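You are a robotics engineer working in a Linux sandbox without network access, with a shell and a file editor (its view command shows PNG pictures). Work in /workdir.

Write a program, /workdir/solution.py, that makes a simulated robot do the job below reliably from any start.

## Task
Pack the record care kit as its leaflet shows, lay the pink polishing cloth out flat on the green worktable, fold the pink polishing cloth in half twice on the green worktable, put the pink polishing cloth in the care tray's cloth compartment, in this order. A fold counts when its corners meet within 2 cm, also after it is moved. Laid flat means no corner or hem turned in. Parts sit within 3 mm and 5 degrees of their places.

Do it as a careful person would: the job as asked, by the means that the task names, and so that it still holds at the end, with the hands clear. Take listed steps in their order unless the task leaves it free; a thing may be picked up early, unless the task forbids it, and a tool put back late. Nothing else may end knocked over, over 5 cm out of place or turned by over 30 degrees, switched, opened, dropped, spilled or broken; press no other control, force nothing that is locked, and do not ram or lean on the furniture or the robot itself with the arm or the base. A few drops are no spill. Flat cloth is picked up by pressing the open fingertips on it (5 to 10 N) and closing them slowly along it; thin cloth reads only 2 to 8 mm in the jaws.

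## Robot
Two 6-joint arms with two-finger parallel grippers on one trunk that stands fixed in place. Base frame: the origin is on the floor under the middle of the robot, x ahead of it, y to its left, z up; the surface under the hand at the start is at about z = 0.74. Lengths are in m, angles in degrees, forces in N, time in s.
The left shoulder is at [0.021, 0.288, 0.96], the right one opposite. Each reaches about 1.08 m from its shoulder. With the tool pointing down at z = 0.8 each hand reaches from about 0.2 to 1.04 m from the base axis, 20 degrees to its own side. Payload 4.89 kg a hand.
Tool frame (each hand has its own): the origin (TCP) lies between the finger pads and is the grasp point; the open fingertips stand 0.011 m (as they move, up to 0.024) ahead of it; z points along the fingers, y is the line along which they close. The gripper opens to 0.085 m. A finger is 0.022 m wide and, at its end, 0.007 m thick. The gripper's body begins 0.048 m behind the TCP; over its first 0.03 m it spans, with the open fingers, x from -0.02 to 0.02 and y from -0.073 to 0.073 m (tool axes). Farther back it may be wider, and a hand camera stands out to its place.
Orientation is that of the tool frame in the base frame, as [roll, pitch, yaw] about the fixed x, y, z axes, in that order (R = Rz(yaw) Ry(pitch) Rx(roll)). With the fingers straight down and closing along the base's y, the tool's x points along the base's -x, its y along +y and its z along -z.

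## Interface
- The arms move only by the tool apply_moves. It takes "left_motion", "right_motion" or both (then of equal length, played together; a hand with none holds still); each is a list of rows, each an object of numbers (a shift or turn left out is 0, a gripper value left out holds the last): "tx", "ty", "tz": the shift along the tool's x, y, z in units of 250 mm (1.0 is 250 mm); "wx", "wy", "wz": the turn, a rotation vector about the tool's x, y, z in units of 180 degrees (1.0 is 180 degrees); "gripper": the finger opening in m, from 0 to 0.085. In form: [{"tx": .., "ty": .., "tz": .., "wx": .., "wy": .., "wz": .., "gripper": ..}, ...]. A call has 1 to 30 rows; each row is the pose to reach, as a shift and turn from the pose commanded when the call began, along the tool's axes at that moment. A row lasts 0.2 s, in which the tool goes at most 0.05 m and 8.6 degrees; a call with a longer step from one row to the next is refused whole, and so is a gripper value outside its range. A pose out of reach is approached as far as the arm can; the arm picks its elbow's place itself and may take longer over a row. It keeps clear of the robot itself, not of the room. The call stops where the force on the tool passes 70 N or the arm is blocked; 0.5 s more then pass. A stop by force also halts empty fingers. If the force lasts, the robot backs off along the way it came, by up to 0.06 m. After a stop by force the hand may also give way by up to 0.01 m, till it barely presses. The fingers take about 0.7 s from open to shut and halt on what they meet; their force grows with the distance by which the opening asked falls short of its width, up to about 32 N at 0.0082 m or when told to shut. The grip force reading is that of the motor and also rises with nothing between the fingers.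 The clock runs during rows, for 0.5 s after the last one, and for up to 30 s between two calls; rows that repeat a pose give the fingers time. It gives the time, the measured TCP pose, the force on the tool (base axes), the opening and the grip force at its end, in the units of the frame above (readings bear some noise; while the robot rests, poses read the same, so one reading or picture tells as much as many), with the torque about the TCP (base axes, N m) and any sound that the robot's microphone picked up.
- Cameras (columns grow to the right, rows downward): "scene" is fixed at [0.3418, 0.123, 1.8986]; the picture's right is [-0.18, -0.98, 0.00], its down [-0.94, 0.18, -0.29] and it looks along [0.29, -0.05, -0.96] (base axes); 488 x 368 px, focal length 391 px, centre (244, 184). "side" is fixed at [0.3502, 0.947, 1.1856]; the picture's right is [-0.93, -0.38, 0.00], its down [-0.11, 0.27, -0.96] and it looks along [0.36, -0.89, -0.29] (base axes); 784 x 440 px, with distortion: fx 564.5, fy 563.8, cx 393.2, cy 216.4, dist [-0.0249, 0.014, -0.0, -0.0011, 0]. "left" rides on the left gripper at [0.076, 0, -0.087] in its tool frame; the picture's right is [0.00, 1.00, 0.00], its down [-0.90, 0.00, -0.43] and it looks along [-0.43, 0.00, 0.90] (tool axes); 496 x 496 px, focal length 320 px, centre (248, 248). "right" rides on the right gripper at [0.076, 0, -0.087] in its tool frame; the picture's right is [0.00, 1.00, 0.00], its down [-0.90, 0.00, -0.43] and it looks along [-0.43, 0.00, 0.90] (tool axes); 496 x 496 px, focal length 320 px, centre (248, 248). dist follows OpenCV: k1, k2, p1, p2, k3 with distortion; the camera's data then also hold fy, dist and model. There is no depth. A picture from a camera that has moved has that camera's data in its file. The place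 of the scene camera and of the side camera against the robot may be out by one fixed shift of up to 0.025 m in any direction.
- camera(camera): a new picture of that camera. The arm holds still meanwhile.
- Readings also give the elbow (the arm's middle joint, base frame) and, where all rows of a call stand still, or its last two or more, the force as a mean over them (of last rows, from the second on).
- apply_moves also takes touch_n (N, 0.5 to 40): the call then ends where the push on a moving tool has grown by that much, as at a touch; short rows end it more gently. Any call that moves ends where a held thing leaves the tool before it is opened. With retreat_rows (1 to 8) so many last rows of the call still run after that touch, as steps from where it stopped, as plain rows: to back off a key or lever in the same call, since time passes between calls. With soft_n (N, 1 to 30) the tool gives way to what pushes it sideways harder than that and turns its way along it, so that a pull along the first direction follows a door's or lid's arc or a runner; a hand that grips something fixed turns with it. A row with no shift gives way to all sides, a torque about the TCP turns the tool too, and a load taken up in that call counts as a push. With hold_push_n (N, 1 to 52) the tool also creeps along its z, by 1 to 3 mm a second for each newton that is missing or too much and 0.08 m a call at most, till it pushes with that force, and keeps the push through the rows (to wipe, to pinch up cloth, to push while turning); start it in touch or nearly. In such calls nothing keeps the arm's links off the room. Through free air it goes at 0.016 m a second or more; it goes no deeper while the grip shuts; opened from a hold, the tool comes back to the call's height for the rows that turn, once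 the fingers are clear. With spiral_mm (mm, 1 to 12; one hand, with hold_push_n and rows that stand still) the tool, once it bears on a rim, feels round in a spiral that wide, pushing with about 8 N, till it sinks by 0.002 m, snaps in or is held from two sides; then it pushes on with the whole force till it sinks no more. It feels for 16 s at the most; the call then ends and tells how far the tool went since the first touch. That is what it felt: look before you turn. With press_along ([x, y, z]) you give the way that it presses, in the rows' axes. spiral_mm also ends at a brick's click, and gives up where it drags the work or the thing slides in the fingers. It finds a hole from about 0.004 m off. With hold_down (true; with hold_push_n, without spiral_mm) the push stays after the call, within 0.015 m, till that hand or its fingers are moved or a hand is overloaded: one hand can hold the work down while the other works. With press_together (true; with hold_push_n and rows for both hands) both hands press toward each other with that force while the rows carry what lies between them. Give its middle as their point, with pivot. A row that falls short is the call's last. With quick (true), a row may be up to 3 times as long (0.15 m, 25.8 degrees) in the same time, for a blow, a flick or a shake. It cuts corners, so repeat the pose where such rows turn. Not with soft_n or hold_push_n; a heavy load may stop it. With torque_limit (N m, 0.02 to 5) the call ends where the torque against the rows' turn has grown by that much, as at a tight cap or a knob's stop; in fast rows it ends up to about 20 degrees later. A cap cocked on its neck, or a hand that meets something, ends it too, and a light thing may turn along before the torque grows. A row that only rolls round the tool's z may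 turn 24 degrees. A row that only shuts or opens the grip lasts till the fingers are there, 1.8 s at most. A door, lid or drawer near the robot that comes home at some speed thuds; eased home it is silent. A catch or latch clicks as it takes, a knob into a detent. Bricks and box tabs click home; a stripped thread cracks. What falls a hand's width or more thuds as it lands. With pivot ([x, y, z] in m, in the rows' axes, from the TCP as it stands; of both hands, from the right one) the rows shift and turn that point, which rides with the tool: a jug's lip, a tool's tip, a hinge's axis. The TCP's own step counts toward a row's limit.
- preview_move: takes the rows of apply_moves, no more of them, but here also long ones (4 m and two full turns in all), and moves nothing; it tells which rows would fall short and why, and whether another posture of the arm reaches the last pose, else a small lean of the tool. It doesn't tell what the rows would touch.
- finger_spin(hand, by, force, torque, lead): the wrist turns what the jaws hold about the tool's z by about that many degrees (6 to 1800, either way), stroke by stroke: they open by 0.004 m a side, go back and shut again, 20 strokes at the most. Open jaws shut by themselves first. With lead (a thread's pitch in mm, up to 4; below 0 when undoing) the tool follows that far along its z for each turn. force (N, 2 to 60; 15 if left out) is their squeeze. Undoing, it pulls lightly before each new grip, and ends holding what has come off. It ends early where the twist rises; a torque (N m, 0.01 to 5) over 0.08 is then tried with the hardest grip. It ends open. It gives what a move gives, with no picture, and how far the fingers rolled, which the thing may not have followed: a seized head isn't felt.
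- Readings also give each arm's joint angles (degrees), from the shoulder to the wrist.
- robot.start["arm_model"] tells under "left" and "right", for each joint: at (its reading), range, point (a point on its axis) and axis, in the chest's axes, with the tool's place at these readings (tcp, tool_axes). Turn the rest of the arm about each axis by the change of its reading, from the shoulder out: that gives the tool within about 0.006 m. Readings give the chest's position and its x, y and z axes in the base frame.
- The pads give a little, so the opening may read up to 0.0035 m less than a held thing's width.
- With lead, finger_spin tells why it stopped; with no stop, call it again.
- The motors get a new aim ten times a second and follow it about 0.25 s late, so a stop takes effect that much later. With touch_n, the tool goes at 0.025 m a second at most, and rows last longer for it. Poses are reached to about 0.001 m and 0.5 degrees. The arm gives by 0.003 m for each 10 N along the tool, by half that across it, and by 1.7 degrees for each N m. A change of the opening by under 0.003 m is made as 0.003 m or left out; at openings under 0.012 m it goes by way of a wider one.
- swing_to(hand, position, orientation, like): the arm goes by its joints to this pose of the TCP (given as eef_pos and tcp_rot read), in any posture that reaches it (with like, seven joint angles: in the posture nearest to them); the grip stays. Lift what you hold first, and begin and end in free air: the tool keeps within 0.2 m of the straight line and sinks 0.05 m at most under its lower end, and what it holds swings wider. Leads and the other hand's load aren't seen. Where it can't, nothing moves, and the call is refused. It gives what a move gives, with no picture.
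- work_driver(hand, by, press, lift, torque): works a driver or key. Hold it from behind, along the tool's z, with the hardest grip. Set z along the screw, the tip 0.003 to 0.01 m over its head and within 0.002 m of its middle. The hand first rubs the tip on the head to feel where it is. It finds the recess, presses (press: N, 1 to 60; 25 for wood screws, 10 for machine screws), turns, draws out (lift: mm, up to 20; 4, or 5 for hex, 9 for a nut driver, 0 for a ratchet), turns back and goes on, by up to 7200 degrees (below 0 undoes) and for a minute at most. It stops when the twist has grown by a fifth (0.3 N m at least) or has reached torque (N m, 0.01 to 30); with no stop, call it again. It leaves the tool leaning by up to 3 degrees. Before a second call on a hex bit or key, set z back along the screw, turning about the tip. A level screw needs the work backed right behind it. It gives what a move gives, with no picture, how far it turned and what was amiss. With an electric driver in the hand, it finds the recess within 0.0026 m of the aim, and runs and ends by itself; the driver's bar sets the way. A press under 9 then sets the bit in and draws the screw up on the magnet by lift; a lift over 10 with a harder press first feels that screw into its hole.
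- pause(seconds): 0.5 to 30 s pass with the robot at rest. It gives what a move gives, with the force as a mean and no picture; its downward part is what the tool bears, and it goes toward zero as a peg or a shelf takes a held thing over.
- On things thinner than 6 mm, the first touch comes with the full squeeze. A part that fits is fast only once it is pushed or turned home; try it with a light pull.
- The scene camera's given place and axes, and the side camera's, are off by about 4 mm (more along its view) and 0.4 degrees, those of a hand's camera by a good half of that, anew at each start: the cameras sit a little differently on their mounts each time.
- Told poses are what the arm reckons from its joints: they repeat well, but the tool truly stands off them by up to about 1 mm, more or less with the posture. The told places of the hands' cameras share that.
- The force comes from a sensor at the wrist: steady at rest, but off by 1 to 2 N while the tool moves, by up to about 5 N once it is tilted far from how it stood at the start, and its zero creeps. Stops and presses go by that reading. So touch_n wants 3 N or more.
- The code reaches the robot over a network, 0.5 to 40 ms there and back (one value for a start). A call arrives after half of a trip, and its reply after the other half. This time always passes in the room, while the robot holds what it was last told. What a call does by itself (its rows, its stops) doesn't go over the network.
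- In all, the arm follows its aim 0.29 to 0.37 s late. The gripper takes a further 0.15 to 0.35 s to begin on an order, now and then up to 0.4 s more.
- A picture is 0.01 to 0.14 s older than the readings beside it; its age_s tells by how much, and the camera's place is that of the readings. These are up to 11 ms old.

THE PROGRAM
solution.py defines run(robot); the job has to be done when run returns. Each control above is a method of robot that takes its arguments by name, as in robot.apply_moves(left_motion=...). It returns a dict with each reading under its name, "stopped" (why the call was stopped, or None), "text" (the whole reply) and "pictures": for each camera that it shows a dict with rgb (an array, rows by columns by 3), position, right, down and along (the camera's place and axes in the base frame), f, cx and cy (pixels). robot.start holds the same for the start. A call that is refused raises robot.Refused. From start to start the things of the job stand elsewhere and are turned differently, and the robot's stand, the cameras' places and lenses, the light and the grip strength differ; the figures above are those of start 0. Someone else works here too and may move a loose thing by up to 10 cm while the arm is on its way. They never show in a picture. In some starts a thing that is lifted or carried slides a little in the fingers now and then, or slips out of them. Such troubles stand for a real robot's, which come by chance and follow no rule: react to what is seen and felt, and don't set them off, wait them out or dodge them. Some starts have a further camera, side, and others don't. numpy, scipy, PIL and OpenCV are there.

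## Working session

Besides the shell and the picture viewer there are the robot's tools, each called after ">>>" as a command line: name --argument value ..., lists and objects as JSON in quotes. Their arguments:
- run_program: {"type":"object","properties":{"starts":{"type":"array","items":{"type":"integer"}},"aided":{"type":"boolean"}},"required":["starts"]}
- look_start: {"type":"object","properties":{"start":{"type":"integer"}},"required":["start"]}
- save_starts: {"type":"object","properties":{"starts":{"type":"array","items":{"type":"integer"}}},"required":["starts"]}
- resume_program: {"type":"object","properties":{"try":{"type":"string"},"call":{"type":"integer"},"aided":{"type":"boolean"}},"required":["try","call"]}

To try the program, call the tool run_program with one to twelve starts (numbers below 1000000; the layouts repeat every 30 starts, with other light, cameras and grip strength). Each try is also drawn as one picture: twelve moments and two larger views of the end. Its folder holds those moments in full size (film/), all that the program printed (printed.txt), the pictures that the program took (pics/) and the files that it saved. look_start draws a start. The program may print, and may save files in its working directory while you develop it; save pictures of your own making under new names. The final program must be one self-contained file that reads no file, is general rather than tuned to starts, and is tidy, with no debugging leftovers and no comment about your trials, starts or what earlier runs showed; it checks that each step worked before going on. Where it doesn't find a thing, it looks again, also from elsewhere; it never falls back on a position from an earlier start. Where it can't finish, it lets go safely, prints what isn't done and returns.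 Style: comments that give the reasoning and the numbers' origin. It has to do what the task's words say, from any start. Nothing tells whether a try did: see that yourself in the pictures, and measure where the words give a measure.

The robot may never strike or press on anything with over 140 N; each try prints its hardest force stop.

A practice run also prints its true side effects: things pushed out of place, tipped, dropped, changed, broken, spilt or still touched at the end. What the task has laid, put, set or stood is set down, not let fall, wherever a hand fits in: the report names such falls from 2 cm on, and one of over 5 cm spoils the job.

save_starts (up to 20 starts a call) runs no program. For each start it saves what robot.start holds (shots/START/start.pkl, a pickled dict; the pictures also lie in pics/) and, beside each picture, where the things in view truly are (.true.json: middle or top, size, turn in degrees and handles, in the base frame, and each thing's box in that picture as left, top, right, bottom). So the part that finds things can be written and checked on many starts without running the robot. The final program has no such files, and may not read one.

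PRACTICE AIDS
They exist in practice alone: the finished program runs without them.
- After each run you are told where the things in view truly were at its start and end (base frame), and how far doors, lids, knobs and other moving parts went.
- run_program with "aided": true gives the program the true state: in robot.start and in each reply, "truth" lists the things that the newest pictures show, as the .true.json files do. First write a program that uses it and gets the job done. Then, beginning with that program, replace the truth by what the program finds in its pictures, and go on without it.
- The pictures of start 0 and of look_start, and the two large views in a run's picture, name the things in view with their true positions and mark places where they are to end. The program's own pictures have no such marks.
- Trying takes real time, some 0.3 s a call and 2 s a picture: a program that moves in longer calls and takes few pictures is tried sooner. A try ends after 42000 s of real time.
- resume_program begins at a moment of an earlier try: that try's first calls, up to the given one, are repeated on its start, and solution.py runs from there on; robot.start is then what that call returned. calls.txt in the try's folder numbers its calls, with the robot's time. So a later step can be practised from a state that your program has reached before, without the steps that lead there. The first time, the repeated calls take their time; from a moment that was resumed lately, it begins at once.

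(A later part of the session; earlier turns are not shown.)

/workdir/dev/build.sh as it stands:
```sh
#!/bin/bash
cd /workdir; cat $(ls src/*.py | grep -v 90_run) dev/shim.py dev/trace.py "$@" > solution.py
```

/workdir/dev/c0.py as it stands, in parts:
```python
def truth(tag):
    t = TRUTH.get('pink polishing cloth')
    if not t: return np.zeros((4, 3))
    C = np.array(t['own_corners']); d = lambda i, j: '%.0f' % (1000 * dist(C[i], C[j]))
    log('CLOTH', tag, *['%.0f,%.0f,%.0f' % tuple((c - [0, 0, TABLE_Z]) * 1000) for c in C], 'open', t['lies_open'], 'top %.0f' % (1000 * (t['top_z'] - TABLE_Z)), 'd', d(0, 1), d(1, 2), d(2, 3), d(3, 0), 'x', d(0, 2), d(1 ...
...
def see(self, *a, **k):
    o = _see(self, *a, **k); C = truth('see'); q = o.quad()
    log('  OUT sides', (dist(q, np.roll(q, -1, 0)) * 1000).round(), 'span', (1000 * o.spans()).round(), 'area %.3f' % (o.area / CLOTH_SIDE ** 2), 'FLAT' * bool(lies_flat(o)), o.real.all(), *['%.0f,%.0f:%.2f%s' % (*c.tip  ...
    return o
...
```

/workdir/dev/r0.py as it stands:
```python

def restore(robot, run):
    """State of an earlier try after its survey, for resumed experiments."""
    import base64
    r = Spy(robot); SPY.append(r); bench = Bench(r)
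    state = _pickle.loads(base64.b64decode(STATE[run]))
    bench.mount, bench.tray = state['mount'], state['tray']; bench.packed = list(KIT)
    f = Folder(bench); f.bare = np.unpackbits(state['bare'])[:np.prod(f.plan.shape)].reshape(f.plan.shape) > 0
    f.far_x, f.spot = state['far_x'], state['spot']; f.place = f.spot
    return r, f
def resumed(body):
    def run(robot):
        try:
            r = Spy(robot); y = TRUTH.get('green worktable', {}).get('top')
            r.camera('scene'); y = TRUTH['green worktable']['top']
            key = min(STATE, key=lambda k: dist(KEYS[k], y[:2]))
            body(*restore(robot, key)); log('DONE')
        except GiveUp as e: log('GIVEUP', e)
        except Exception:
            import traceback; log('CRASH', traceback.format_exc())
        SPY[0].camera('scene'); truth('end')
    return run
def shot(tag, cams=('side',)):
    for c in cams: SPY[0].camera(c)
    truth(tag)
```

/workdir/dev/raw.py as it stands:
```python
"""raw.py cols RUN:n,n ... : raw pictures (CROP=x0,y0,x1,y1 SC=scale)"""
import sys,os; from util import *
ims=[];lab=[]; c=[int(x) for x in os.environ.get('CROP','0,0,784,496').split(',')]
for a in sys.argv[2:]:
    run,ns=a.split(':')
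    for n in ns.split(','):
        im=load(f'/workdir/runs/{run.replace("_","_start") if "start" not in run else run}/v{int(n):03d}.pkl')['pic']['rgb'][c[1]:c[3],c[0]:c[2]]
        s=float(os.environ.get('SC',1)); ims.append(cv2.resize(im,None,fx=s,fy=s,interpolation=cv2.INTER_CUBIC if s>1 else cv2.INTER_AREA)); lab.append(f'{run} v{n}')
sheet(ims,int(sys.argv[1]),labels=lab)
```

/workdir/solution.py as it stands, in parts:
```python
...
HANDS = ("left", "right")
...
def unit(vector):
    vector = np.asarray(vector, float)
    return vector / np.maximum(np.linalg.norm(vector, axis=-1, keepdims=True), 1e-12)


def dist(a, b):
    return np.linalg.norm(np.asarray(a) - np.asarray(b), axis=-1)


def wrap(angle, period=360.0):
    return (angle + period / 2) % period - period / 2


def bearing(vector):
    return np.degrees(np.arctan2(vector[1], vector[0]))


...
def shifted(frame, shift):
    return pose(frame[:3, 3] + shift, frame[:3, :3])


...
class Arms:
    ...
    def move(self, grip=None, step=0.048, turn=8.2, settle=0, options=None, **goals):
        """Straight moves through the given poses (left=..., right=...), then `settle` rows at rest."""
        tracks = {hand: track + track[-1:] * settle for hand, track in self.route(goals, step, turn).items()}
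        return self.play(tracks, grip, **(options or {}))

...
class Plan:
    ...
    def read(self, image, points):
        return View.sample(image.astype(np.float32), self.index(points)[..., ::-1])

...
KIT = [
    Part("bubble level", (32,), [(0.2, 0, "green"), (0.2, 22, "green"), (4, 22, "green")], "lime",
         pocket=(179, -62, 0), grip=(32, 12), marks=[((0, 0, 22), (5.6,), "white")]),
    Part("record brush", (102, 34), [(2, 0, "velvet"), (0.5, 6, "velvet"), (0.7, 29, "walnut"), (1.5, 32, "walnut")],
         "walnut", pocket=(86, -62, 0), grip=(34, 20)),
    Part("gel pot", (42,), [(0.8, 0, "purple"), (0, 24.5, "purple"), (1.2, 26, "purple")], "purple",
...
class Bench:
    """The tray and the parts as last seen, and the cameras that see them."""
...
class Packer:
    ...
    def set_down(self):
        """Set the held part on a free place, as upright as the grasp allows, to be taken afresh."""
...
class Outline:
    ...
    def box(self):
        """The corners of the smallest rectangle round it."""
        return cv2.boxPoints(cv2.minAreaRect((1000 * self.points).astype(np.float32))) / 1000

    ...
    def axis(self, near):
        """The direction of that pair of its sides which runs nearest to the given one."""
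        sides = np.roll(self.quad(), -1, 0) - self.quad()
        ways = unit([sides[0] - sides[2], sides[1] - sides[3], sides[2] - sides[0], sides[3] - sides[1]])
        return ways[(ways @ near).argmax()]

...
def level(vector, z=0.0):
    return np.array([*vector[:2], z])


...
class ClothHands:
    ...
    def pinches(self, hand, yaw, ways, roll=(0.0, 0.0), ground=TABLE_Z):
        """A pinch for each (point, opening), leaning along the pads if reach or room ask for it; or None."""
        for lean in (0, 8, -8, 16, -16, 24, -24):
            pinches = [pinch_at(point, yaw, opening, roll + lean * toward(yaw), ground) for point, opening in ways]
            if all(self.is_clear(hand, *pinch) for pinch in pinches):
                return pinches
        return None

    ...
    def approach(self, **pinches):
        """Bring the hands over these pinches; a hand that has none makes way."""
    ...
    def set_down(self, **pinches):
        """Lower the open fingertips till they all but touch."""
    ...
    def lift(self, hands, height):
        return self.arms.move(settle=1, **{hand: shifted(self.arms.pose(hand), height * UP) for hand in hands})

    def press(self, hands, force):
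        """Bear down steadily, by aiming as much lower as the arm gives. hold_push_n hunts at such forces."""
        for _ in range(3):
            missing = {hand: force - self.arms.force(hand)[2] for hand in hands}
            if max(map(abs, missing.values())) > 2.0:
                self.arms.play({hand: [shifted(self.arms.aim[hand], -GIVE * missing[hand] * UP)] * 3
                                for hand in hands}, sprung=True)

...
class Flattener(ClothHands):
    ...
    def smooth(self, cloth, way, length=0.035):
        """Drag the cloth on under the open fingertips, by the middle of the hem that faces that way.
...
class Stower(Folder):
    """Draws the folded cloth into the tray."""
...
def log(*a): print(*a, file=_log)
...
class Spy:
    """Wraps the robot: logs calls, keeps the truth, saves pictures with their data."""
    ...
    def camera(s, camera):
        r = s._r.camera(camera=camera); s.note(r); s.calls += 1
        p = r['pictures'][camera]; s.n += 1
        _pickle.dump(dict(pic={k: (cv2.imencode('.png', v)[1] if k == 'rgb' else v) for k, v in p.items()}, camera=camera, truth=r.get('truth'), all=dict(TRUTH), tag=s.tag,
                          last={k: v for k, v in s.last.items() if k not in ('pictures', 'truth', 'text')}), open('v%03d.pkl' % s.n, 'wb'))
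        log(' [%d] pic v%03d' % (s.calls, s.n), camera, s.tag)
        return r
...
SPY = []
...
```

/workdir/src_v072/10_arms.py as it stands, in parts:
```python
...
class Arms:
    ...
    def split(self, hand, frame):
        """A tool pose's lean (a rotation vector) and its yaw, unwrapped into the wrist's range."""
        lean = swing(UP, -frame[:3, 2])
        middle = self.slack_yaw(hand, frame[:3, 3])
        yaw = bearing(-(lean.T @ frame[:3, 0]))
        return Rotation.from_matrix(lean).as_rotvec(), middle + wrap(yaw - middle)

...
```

View /tmp/m.png

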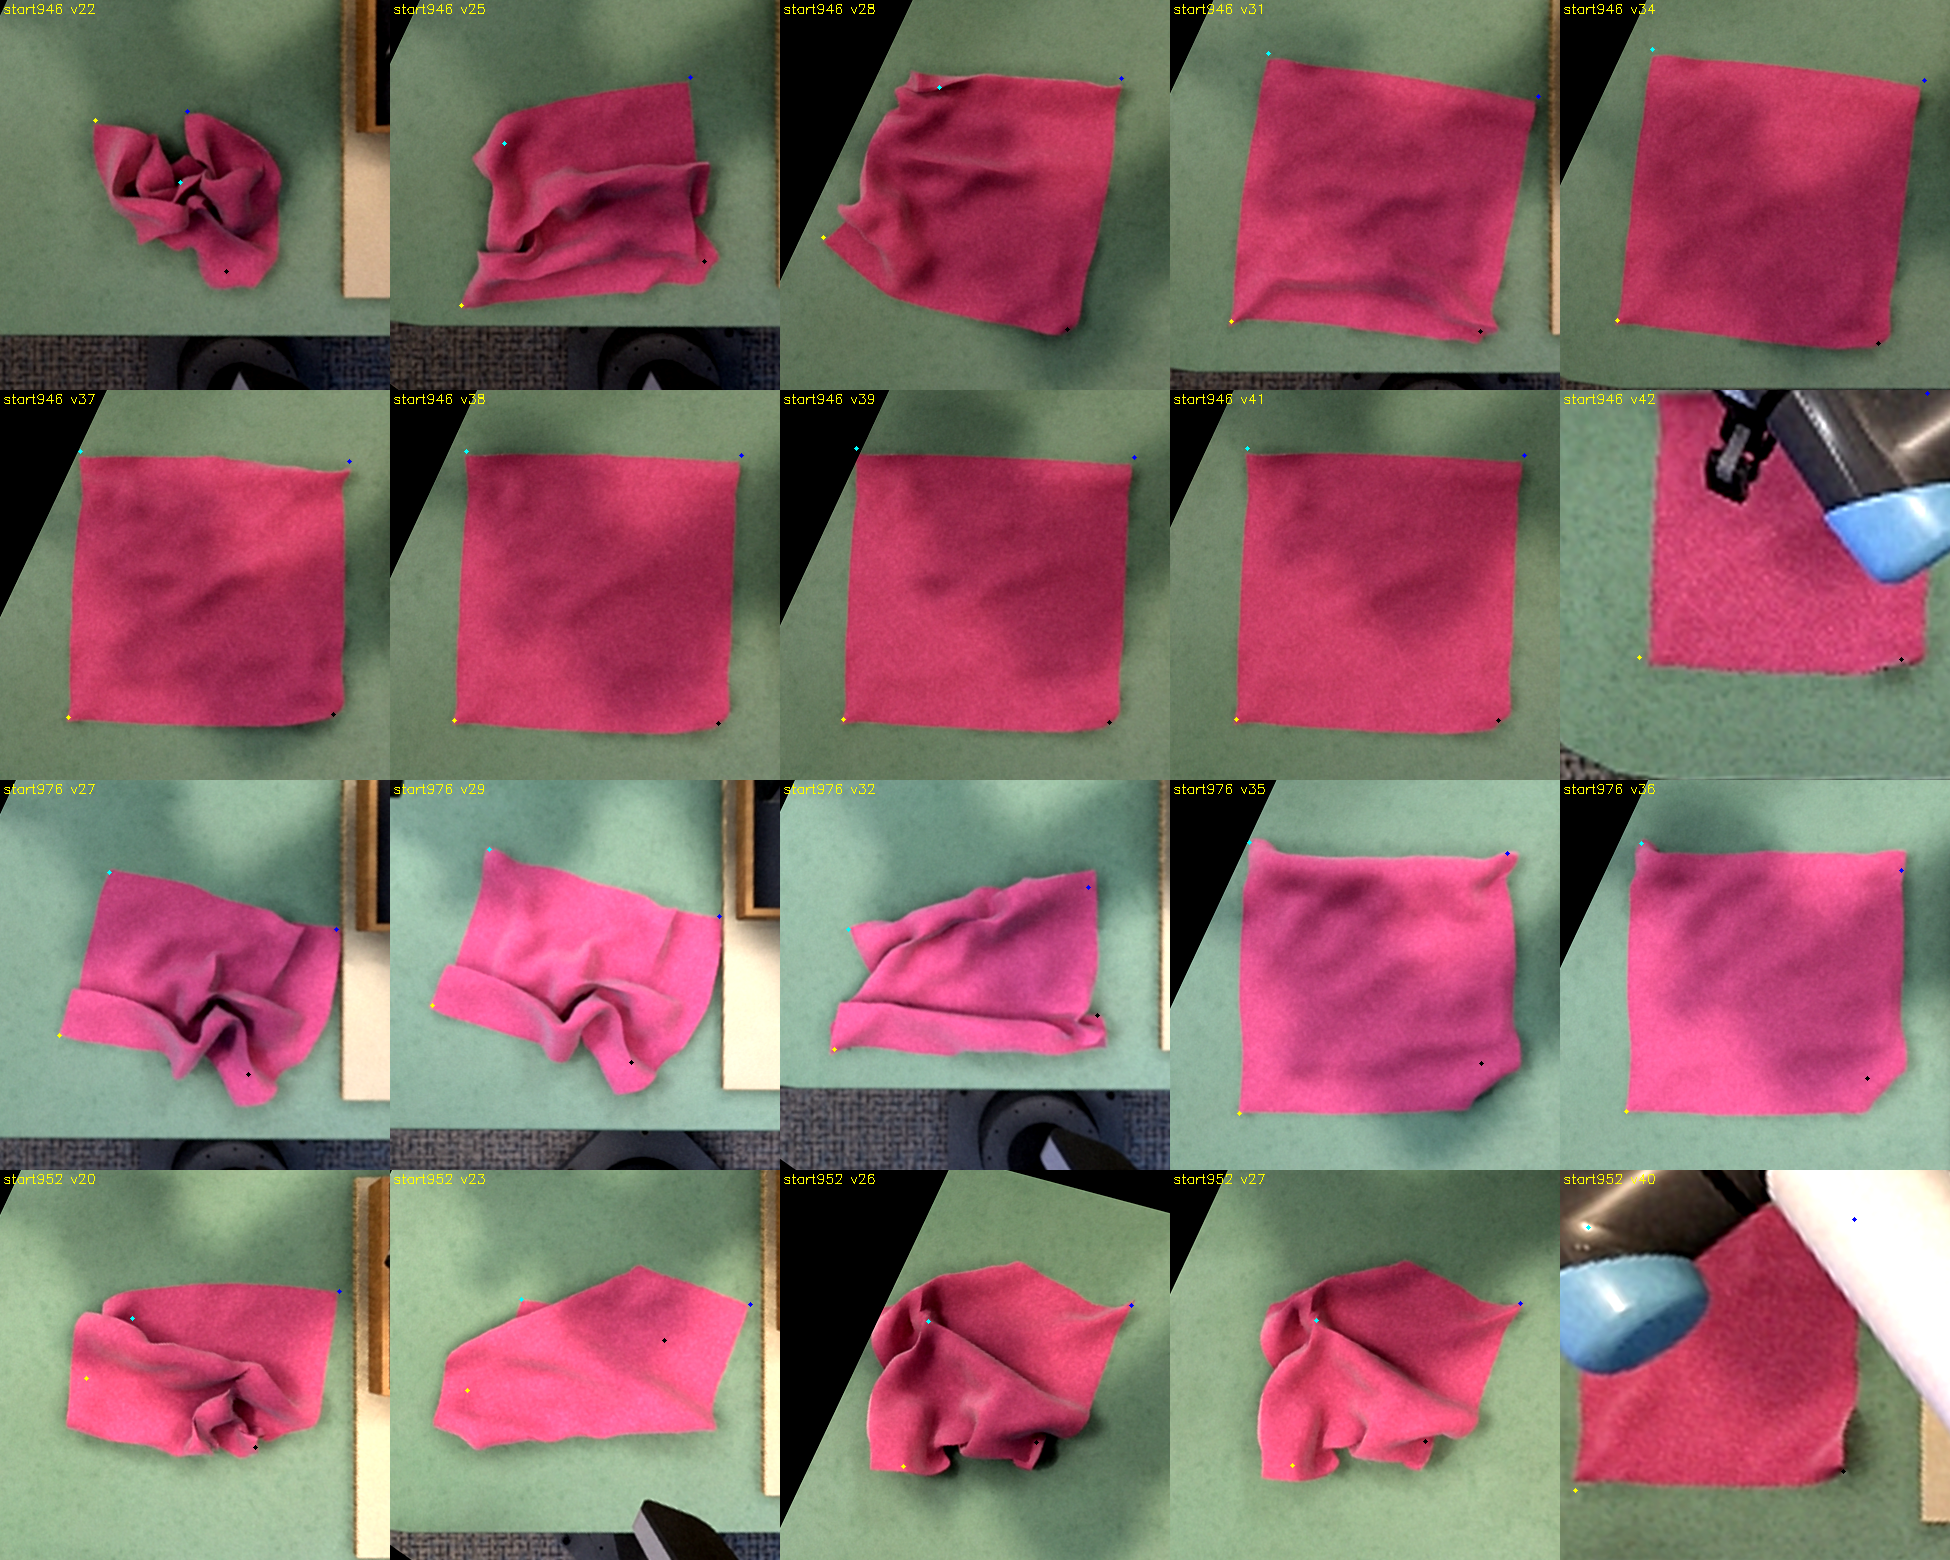

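```bash
cd /workdir; grep -l "mount.pkl" dev/*.py | head -20; ls runs/073_start976 | grep -v '^v0' ; grep -E 'SPOT' runs/073_start976/log.txt; grep -nE 'pic v0(35|36|37)' runs/073_start976/log.txt; grep -A3 'pic v036' runs/073_start976/log.txt | cut -c1-200; sed -n '168,182p' runs/073_start976/calls.txt | cut -c1-120; grep -h "def resumed" -A22 dev/*.py | head -50
```

```text
dev/c0.py
dev/c1.py
dev/cs.py
dev/g1.py
dev/g2.py
dev/lib.py
dev/mkq.py
dev/mkstate.py
dev/p1.py
calls.txt
film
film.png
log.txt
mount.pkl
pics
printed.txt
solution.py
SPOT [0.62  0.195] 1.03 [0.77, -0.18, 0.74]
204: [153] pic v035 right lay_flat:
220: [165] pic v036 right lay_flat:
236: [177] pic v037 right lay_flat:
 [165] pic v036 right lay_flat:
CLOTH see 581,323,5 829,310,1 804,70,1 612,101,8 open 0.89 top 15 d 248 241 195 224 x 337 301
  OUT sides [248. 222. 239. 242.] span [256. 260.] area 0.904  True 581,322:0.84*0 821,66:0.72- 827,307:0.61*1 579,106:0.19- 622,66:0.17-
> smooth [1. 0.],0.05469
168 265.2 s apply_moves
169 266.6 s apply_moves
170 267.9 s apply_moves
171 269.1 s apply_moves
172 271.3 s apply_moves
173 272.4 s apply_moves
174 273.6 s apply_moves
175 276.3 s apply_moves
176 278.6 s apply_moves
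177 278.6 s camera
178 280.9 s apply_moves
179 283.1 s apply_moves
180 284.5 s apply_moves
181 286.0 s apply_moves
182 287.2 s apply_moves
def resumed(body):
    def run(robot):
        try:
            r = Spy(robot); y = TRUTH.get('green worktable', {}).get('top')
            r.camera('scene'); y = TRUTH['green worktable']['top']
            key = min(STATE, key=lambda k: dist(KEYS[k], y[:2]))
            body(*restore(robot, key)); log('DONE')
        except GiveUp as e: log('GIVEUP', e)
        except Exception:
            import traceback; log('CRASH', traceback.format_exc())
        SPY[0].camera('scene'); truth('end')
    return run
def shot(tag, cams=('side',)):
    for c in cams: SPY[0].camera(c)
    truth(tag)
--
def resumed(body):
    def run(robot):
        import base64
        try:
            r = Spy(robot); SPY.append(r); r.camera('scene'); y = TRUTH['green worktable']['top']
            key = min(STATE, key=lambda k: abs(TIMES[k] - r.start['time'])); KEY.append(int(key.split('start')[1]))
            bench = Bench(r); bench.mount, bench.tray = _pickle.loads(base64.b64decode(STATE[key][0])); bench.packed = list(KIT)
            f = Folder(bench); f.survey(); f.spot = np.array(STATE[key][1])
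            body(r, f); log('DONE')
        except GiveUp as e: log('GIVEUP', e)
        except Exception:
            import traceback; log('CRASH', traceback.format_exc())
        SPY[0].camera('scene'); truth('end')
    return run
def shot(tag, cams=('side',)):
    for c in cams: SPY[0].camera(c)
    truth(tag)
--
def resumed(body):
    def run(robot):
        import base64
        try:
            r = Spy(robot); SPY.append(r); r.camera('scene')
            key = RUN
            bench = Bench(r); bench.mount, bench.tray = _pickle.loads(base64.b64decode(STATE[key][0])); bench.packed = list(KIT)
            f = Folder(bench); f.spot = np.array(STATE[key][1]); tx, ty = STATE[key][2]
            P = f.plan.points; f.bare = (P[..., 0] > tx - 0.32) & (P[..., 0] < tx + 0.27) & (P[..., 1] > ty + 0.19) & (P[..., 1] < ty + 0.69); f.far_x = tx + 0.21
            f.place = truth('start')[:, :2].mean(0) - [0, 0.06]
            body(r, f); log('DONE')
        except GiveUp as e: log('GIVEUP', e)
        except Exception:
            import traceback; log('CRASH', traceback.format_exc())
        SPY[0].camera('scene'); truth('end')
    return run
```

```bash
cd /workdir; cat > dev/mkr.py <<'E'
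"""mkr.py RUN : state for a resumed try"""
import sys,re,base64
r='/workdir/runs/'+sys.argv[1]; l=[l for l in open(r+'/log.txt') if l.startswith('SPOT')][0]; v=[float(x) for x in re.findall(r'-?\d+\.?\d*',l)]
open('/workdir/dev/r0.py','w').write('''
RSTATE = %r; RSPOT = %r; RTOP = %r
def resumed(body):
    def run(robot):
        import base64
        try:
            r = Spy(robot); SPY.append(r); r.camera('scene')
            bench = Bench(r); bench.mount, bench.tray = _pickle.loads(base64.b64decode(RSTATE)); bench.packed = list(KIT)
            f = Stower(bench); f.spot = np.array(RSPOT); tx, ty = RTOP; f.untouched = False
            P = f.plan.points; f.bare = (P[..., 0] > tx - 0.32) & (P[..., 0] < tx + 0.27) & (P[..., 1] > ty + 0.19) & (P[..., 1] < ty + 0.69); f.far_x = tx + 0.24
            f.place = truth('start')[:, :2].mean(0)
            body(r, f); log('DONE')
        except GiveUp as e: log('GIVEUP', e)
        except Exception:
            import traceback; log('CRASH', traceback.format_exc())
        SPY[0].camera('scene'); truth('end')
    return run
''' % (base64.b64encode(open(r+'/mount.pkl','rb').read()).decode(), v[:2], v[3:5]))
E
python dev/mkr.py 073_start976
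cat > dev/u1.py <<'E'
def stroke(self, start, way, length, opening=0.014, force=7.0, across=True):
    for hand in sorted(HANDS, key=lambda hand: abs(dist(start, self.arms.axis[hand]) - 0.65)):
        ends = self.pinches(hand, wrap(bearing(way) + (0 if across else 90), 180), [(start, opening), (start + length * way, opening)])
        if ends and self.approach(**{hand: ends[0]}) and self.set_down(**{hand: ends[0]}):
            self.press([hand], force)
            SPY[0].camera(hand); truth('pressed')
            self.arms.move(step=0.005, options={"sprung": True}, **{hand: shifted(self.arms.aim[hand], level(length * way))})
            SPY[0].camera(hand); truth('dragged')
            self.lift([hand], 0.04)
            SPY[0].camera(hand); truth('lifted')
            return
def tuck(cloth):
    tip = max(cloth.box(), key=lambda c: dist(cloth.points, c).min()); way = unit(cloth.box().mean(0) - tip)
    depth = ((cloth.points - tip) @ way).min()
    return tip, way, depth
def body(r, f):
    for k in range(3):
        cloth = f.see(); tip, way, depth = tuck(cloth); log('R tuck', tip, way, depth)
        if depth < 0.006: break
        stroke(f, tip + (depth + 0.010) * way, way, 1.5 * depth + 0.01)
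        if k == 0: cloth = f.see(); f.smooth(cloth, way, 0.03)
    f.see()
run = resumed(body)
E
dev/build.sh dev/c0.py dev/n1.py dev/r0.py dev/u1.py; python -m pyflakes solution.py 2>/dev/null | grep -v redefin | head
```

```text
(no output)
```

>>> resume_program --try "073_start976" --call 165 --aided true

```text
start 976: the program ran to its end; ended at 348 s after 66 calls; force stops 0; side effects: none; picture: runs/074_start976/film.png
truly, at the start (base frame, m): record care tray middle [0.727, -0.2, 0.761], turned -90.0 degrees; blue cleaner bottle middle [0.475, 0.09, 0.758], turned 4.0 degrees; orange cleaner bottle middle [0.58, -0.385, 0.776], turned -93.0 degrees; yellow stylus brush middle [0.58, -0.082, 0.774], turned -90.0 degrees; silver record weight middle [0.653, 0.104, 0.759], turned -23.0 degrees; black stylus scale middle [0.512, -0.399, 0.76], turned -34.0 degrees; walnut record brush middle [0.515, -0.24, 0.765], turned -94.0 degrees; green bubble level middle [0.536, -0.089, 0.76], turned 7.0 degrees; brass spindle adapter middle [0.58, -0.31, 0.765], turned -88.0 degrees; red stylus box middle [0.574, -0.174, 0.762], turned 171.0 degrees; purple stylus gel pot middle [0.583, -0.232, 0.762], turned -95.0 degrees; pink polishing cloth middle [0.898, 0.383, 0.759], its own corners [[0.852, 0.467, 0.741], [0.892, 0.392, 0.741], [0.991, 0.352, 0.742], [0.856, 0.367, 0.741]], 28% lying open; green worktable top [0.77, -0.18, 0.74], turned -90.0 degrees; care tray's cloth compartment top [0.727, -0.079, 0.755], turned -90.0 degrees; beige work board middle [0.655, -0.2, 0.744], turned -90.0 degrees
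truly, at the end (base frame, m): record care tray middle [0.727, -0.2, 0.761], turned -90.0 degrees; blue cleaner bottle middle [0.784, -0.255, 0.802], turned 103.0 degrees; orange cleaner bottle middle [0.58, -0.385, 0.776], turned -93.0 degrees; yellow stylus brush middle [0.58, -0.082, 0.774], turned -90.0 degrees; silver record weight middle [0.726, -0.265, 0.774], turned -69.0 degrees; black stylus scale middle [0.512, -0.399, 0.76], turned -34.0 degrees; walnut record brush middle [0.515, -0.24, 0.765], turned -94.0 degrees; green bubble level middle [0.536, -0.089, 0.76], turned 7.0 degrees; brass spindle adapter middle [0.58, -0.31, 0.765], turned -88.0 degrees; red stylus box middle [0.574, -0.174, 0.762], turned 171.0 degrees; purple stylus gel pot middle [0.583, -0.232, 0.762], turned -95.0 degrees; pink polishing cloth middle [0.752, 0.267, 0.748], its own corners [[0.601, 0.332, 0.741], [0.847, 0.362, 0.741], [0.807, 0.122, 0.741], [0.752, 0.258, 0.746]], 54% lying open; green worktable top [0.77, -0.18, 0.74], turned -90.0 degrees; care tray's cloth compartment top [0.727, -0.079, 0.755], turned -90.0 degrees; beige work board middle [0.655, -0.2, 0.744], turned -90.0 degrees; care kit leaflet middle [1.156, 0.263, 0.975], turned -90.0 degrees
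```

```bash
cd /workdir; grep -E 'CLOTH|R tuck|pic v|CRASH|Error' runs/074_start976/log.txt | cut -c1-140; cd dev; SC=0.7 python raw.py 5 074_976:2,3,4,5,6,7,8,9,10,11
```

```text
 [1] pic v001 scene 
CLOTH start 581,323,5 829,310,1 804,70,1 612,101,8 open 0.89 top 15 d 248 241 195 224 x 337 301
 [3] pic v002 right 
CLOTH see 581,323,5 829,310,1 804,70,1 612,101,8 open 0.89 top 15 d 248 241 195 224 x 337 301
R tuck [0.5755 0.0667] [0.7063 0.7079] 0.029953662051600327
 [10] pic v003 left 
CLOTH pressed 581,323,5 829,310,1 804,70,1 612,100,0 open 0.9 top 15 d 248 241 194 225 x 337 302
 [12] pic v004 left 
CLOTH dragged 581,323,5 829,310,1 803,70,1 651,138,0 open 0.81 top 28 d 248 241 167 198 x 337 248
 [14] pic v005 left 
CLOTH lifted 581,323,5 829,310,1 803,70,1 644,132,7 open 0.82 top 29 d 248 241 171 201 x 337 257
 [18] pic v006 right 
CLOTH see 581,323,5 829,310,1 803,70,1 644,132,7 open 0.82 top 29 d 248 241 171 201 x 337 257
 [31] pic v007 right 
CLOTH see 583,350,5 833,338,1 806,95,1 625,131,6 open 0.9 top 16 d 250 244 185 223 x 339 293
R tuck [0.5795 0.0959] [0.7047 0.7095] 0.03617109261454152
 [38] pic v008 left 
CLOTH pressed 583,350,5 833,338,1 806,95,1 625,131,0 open 0.9 top 16 d 250 244 185 223 x 339 293
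 [40] pic v009 left 
CLOTH dragged 582,348,5 833,338,1 806,95,1 670,176,0 open 0.76 top 29 d 251 244 158 193 x 338 230
 [42] pic v010 left 
CLOTH lifted 582,348,5 833,338,1 806,95,1 666,174,3 open 0.79 top 31 d 251 244 161 193 x 338 234
 [46] pic v011 right 
CLOTH see 582,348,5 833,338,1 806,95,1 666,174,3 open 0.79 top 31 d 251 244 161 193 x 338 234
R tuck [0.5737 0.1014] [0.7249 0.6888] 0.08047826744480202
 [54] pic v012 left 
CLOTH pressed 582,348,5 833,338,1 806,95,1 666,174,1 open 0.79 top 31 d 251 244 161 193 x 338 234
 [56] pic v013 left 
CLOTH dragged 601,332,1 847,362,1 807,122,1 760,261,1 open 0.52 top 35 d 248 243 147 174 x 294 133
 [58] pic v014 left 
CLOTH lifted 601,332,1 847,362,1 807,122,1 752,258,6 open 0.54 top 37 d 248 243 147 168 x 294 141
 [62] pic v015 right 
 [65] pic v016 left 
CLOTH see 601,332,1 847,362,1 807,122,1 752,258,6 open 0.54 top 37 d 248 243 147 168 x 294 141
 [66] pic v017 scene 
CLOTH end 601,332,1 847,362,1 807,122,1 752,258,6 open 0.54 top 37 d 248 243 147 168 x 294 141
```

View /tmp/m.png

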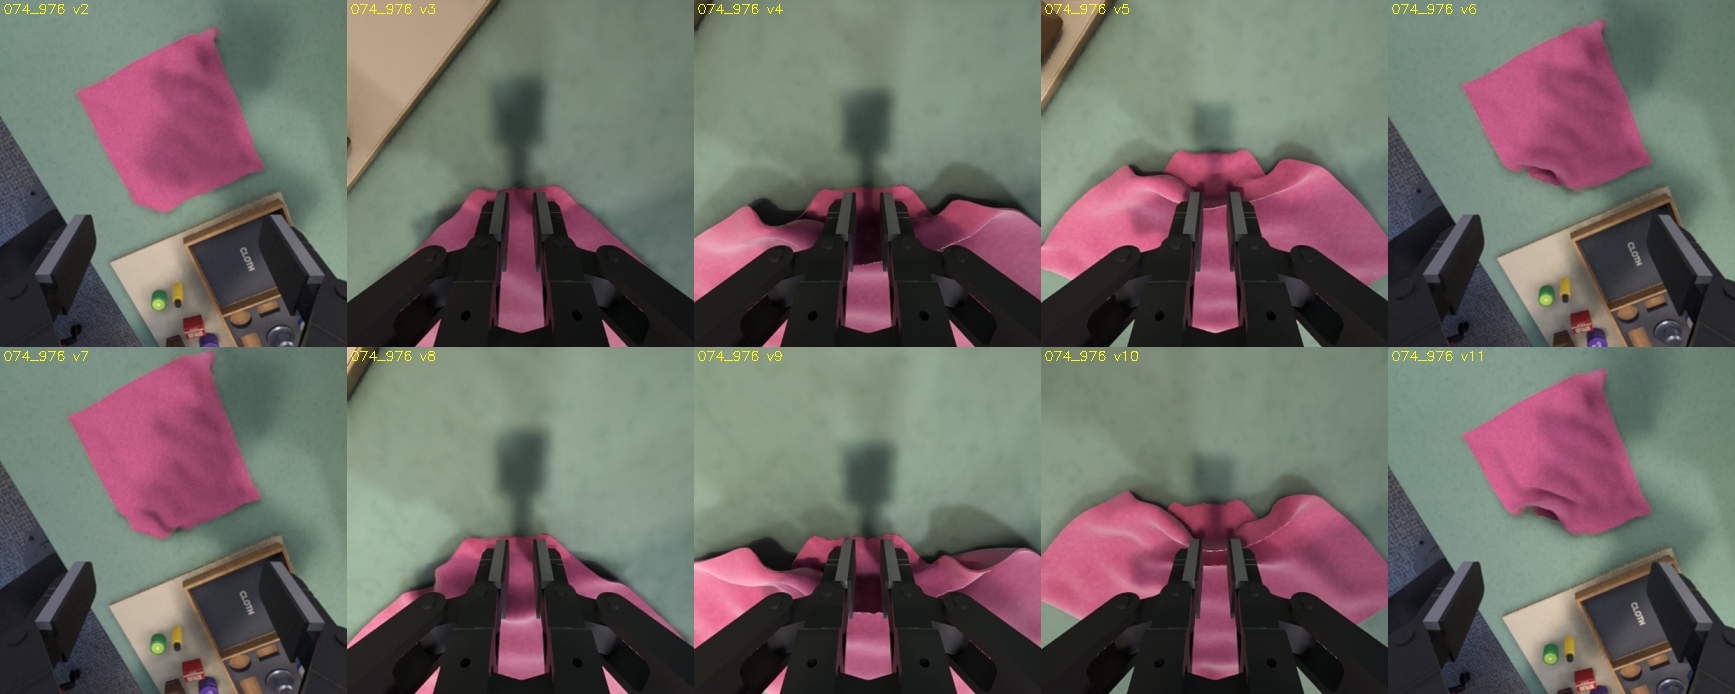

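```bash
cd /workdir; cat > dev/st5.py <<'E'
import glob,re,sys,numpy as np
for r in sorted(glob.glob('/workdir/runs/0[4-9]*')):
    try: L=open(r+'/log.txt').read().split('\n')
    except: continue
    n=r.split('/')[-1]
    if 'start' not in n: continue
    s=int(re.findall(r'start(\d+)',n)[0]); seq=[];last=None;pull=None;first=None
    for l in L:
        if l.startswith('CLOTH see'):
            last=np.array([[float(x) for x in w.split(',')] for w in l.split()[2:6]]); seq.append('%.0f'%(100*float(l.split('open ')[1].split()[0])))
        if l.startswith('> pull') and last is not None:
            p=[float(x) for x in re.findall(r'-?\d+\.?\d*',l)]
            if len(p)>=2: d=np.linalg.norm(last[:,:2]-1000*np.array(p[:2]),axis=1); pull='%d/%.0f'%(d.argmin(),d.min())
        if l.startswith('> smooth'): seq.append('m')
        if l.startswith('> draw'):
            seq.append(('H' if 'True' in l else 'p')+'[%s]'%pull); first=first or seq[-1]
        if l.startswith('  GRIP'): seq.append('S[%s]'%' '.join(w[2:] for w in l.split()[1:3] if ':' in w))
        if l.startswith('> fold_once'): seq.append('F'); break
    if first and not first.startswith('p[3'): print(n[:3],'%2d'%(s%30),' '.join(seq)[:170])
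E
python dev/st5.py | tail -70
```

```text
040 16 28 p[0/15] 56 S[1/14 0/16] 96 63 H[1/4] 53 S[3/29 0/54] 60 p[2/1]
040  5 32 S[0/11 3/23] 74 S[2/3 3/11] 97 32 H[0/1] 40 S[1/68 0/12] 63 S[3/3 0/11]
040  6 33 p[None] 44 S[1/24 0/4] 57 H[3/14] 57 S[1/18 0/37] 73 H[1/3]
046 12 30 p[2/82] 34 S[0/19 2/14] 44 p[3/1] 49 S[0/4 3/30] 70 S[1/2 2/13] 96 94 95 H[0/2] 51 51 51 51 51 51 51 51 51 51 51 51 51 51 51 51
049  2 30 p[0/11] 51 S[1/11 0/4] 76 S[2/3 3/34] 94 m 100 F
049 10 25 p[2/59] 35 S[0/16 2/30] 40 H[1/1] 50 S[3/16 0/49] 70 S[3/15 2/30] 91 m 93 S[3/20 2/12] 95 m 98 F
049 12 30 p[2/82] 34 S[0/24 2/8] 45 p[3/1] 47 S[0/42 3/13] 48 H[1/65] 28 H[0/13] 51 S[1/78 0/11] 69 S[2/31 3/21] 74 S[0/11 3/18] 84 m 91 S[1/15 2/4] 77
049 16 28 p[0/18] 53 S[1/13 0/3] 79 H[2/1] 46 S[0/23 1/1] 86 m 93 S[3/8 2/14] 90 m 100 F
049 17 33 p[2/1] 39 S[0/25 2/2] 47 p[3/17] 67 S[0/10 3/24] 86 m 94 S[0/16 3/18] 92 m 93 S[1/15 2/2] 90 m 96 S[0/23 3/10] 92 m 98 S[0/28 3/15] 94 m 98 S[0/17 3/4] 83
069 20 p[None] m F
069  3 p[None] S[0/1164 0/1113] m F
069  4 p[None] S[0/1351 0/1299] m F
069  6 p[None] S[0/1149 0/1108] m F
069 20 p[None] S[0/1165 0/1125] m F
069 21 p[None] S[0/1164 0/1113] m F
069  1 p[None] S[0/1150 0/1108] m F
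069  1 p[None] S[0/1151 0/1108] m F
069 13 p[None] m F
069 13 p[None] m F
069  4 p[None] S[0/1181 0/1120] F
069  6 p[None] S[0/1149 0/1108] m F
071 10 25 p[1/87] 31 S[3/14 2/45] 68 S[0/21 1/24] 77 S[3/2 2/25] 74 S[1/166 1/20] 53 H[3/1] 44 S[1/12 3/70] 46 S[0/26 3/5] 88 m 95 S[1/8 2/16] 88 m 94 S[0/26 3/5] 90 m 95 S[1/4 
073 10 25 p[1/87] 24 S[3/76 1/99] 49 S[3/9 0/9] 91 m 97 F
```

```bash
cd /workdir; for r in $(ls -d runs/040* runs/049*); do s=${r##*start}; case $((s%30)) in 16|2|17) echo $r; grep -E 'pic v.*lay_flat|^> pull|^> draw|PINCH|SPOT' $r/log.txt | head -12 | cut -c1-110;; esac; done
```

```text
runs/040_start16
SPOT [0.62 0.2 ] 1.03 [0.77, -0.18, 0.74]
 [67] pic v020 left lay_flat:
> pull ([0.853 0.482],[-0.807  0.59 ],72.45,0.2636,0.352)
  PINCH l 864,474 g60 lean0 -> 2.0;
> draw left,49.71,False
 [81] pic v022 right lay_flat:
  PINCH l 596,289 g60 lean0 -> 9.6; r 516,79 g60 lean0 -> 1.6;
 [102] pic v026 right lay_flat:
 [112] pic v027 right lay_flat:
> pull ([0.439 0.245],[-0.775  0.631],86.18,0.5772,0.252)
  PINCH l 450,236 g60 lean0 -> 1.6;
> draw left,45,True
runs/040_start17
SPOT [0.58  0.145] 0.835 [0.57, -0.23, 0.74]
 [53] pic v018 right lay_flat:
  PINCH l 573,442 g60 lean0 -> 1.9; r 628,251 g60 lean0 -> 1.9;
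 [74] pic v022 right lay_flat:
> pull ([0.53  0.183],[-0.931  0.366],94.45,0.3061,0.757)
  PINCH l 556,172 g47 lean0 -> 3.0;
> draw left,71.46,False
 [88] pic v024 right lay_flat:
  PINCH l 670,48 g61 lean0 -> 3.0; r 468,19 g60 lean0 -> 4.2;
 [109] pic v028 right lay_flat:
 [119] pic v029 right lay_flat:
 [122] pic v030 right lay_flat:
runs/049_start32
SPOT [0.62 0.25] 1.03 [0.77, -0.13, 0.74]
 [52] pic v018 left lay_flat:
> pull ([0.825 0.493],[-0.456  0.89 ],54.4,0.6101,0.463)
  PINCH l 831,481 g60 lean0 -> 2.4;
> draw left,49.18,False
 [65] pic v020 right lay_flat:
  PINCH l 649,306 g60 lean0 -> 1.2; r 512,132 g60 lean0 -> 1.6;
 [86] pic v023 right lay_flat:
  PINCH l 727,324 g60 lean0 -> 2.0; r 647,103 g60 lean0 -> 0.0;
  PINCH r 643,117 g46 lean0 -> 2.4;
 [110] pic v026 right lay_flat:
 [122] pic v027 right lay_flat:
runs/049_start46
SPOT [0.625 0.2  ] 1.03 [0.77, -0.18, 0.74]
 [66] pic v020 left lay_flat:
> pull ([0.85  0.485],[-0.803  0.596],75.67,0.3002,0.352)
  PINCH l 862,477 g60 lean0 -> 2.1;
> draw left,50.6,False
 [80] pic v022 right lay_flat:
  PINCH l 608,297 g60 lean0 -> 2.3; r 527,83 g60 lean0 -> 2.1;
 [101] pic v025 right lay_flat:
> pull ([0.732 0.287],[0.841 0.541],88.61,0.7923,0.9)
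  PINCH l 721,280 g60 lean0 -> 2.3;
> draw left,-135,True
 [116] pic v027 right lay_flat:
runs/049_start47
SPOT [0.58 0.15] 0.835 [0.57, -0.23, 0.74]
 [53] pic v018 right lay_flat:
> pull ([0.639 0.248],[ 0.961 -0.275],81.99,0.7021,0.453)
  PINCH l 628,251 g60 lean0 -> 2.7;
> draw left,-127.5,False
 [68] pic v020 right lay_flat:
  PINCH l 623,262 g60 lean0 -> 2.0; r 505,38 g60 lean0 -> 2.0;
 [89] pic v023 right lay_flat:
> pull ([0.515 0.117],[-0.917 -0.398],131.9,0.2974,0.262)
  PINCH l 527,122 g60 lean0 -> 3.6;
> draw left,65.81,False
 [103] pic v025 right lay_flat:
```

```bash
cd /workdir/dev; SPAN=0.38 python tv.py 4 040_start16:20,22,26 049_start47:20 049_start32:18,20,23,26 049_start46:20,22,25 040_start17:22
```

```text
(no output)
```

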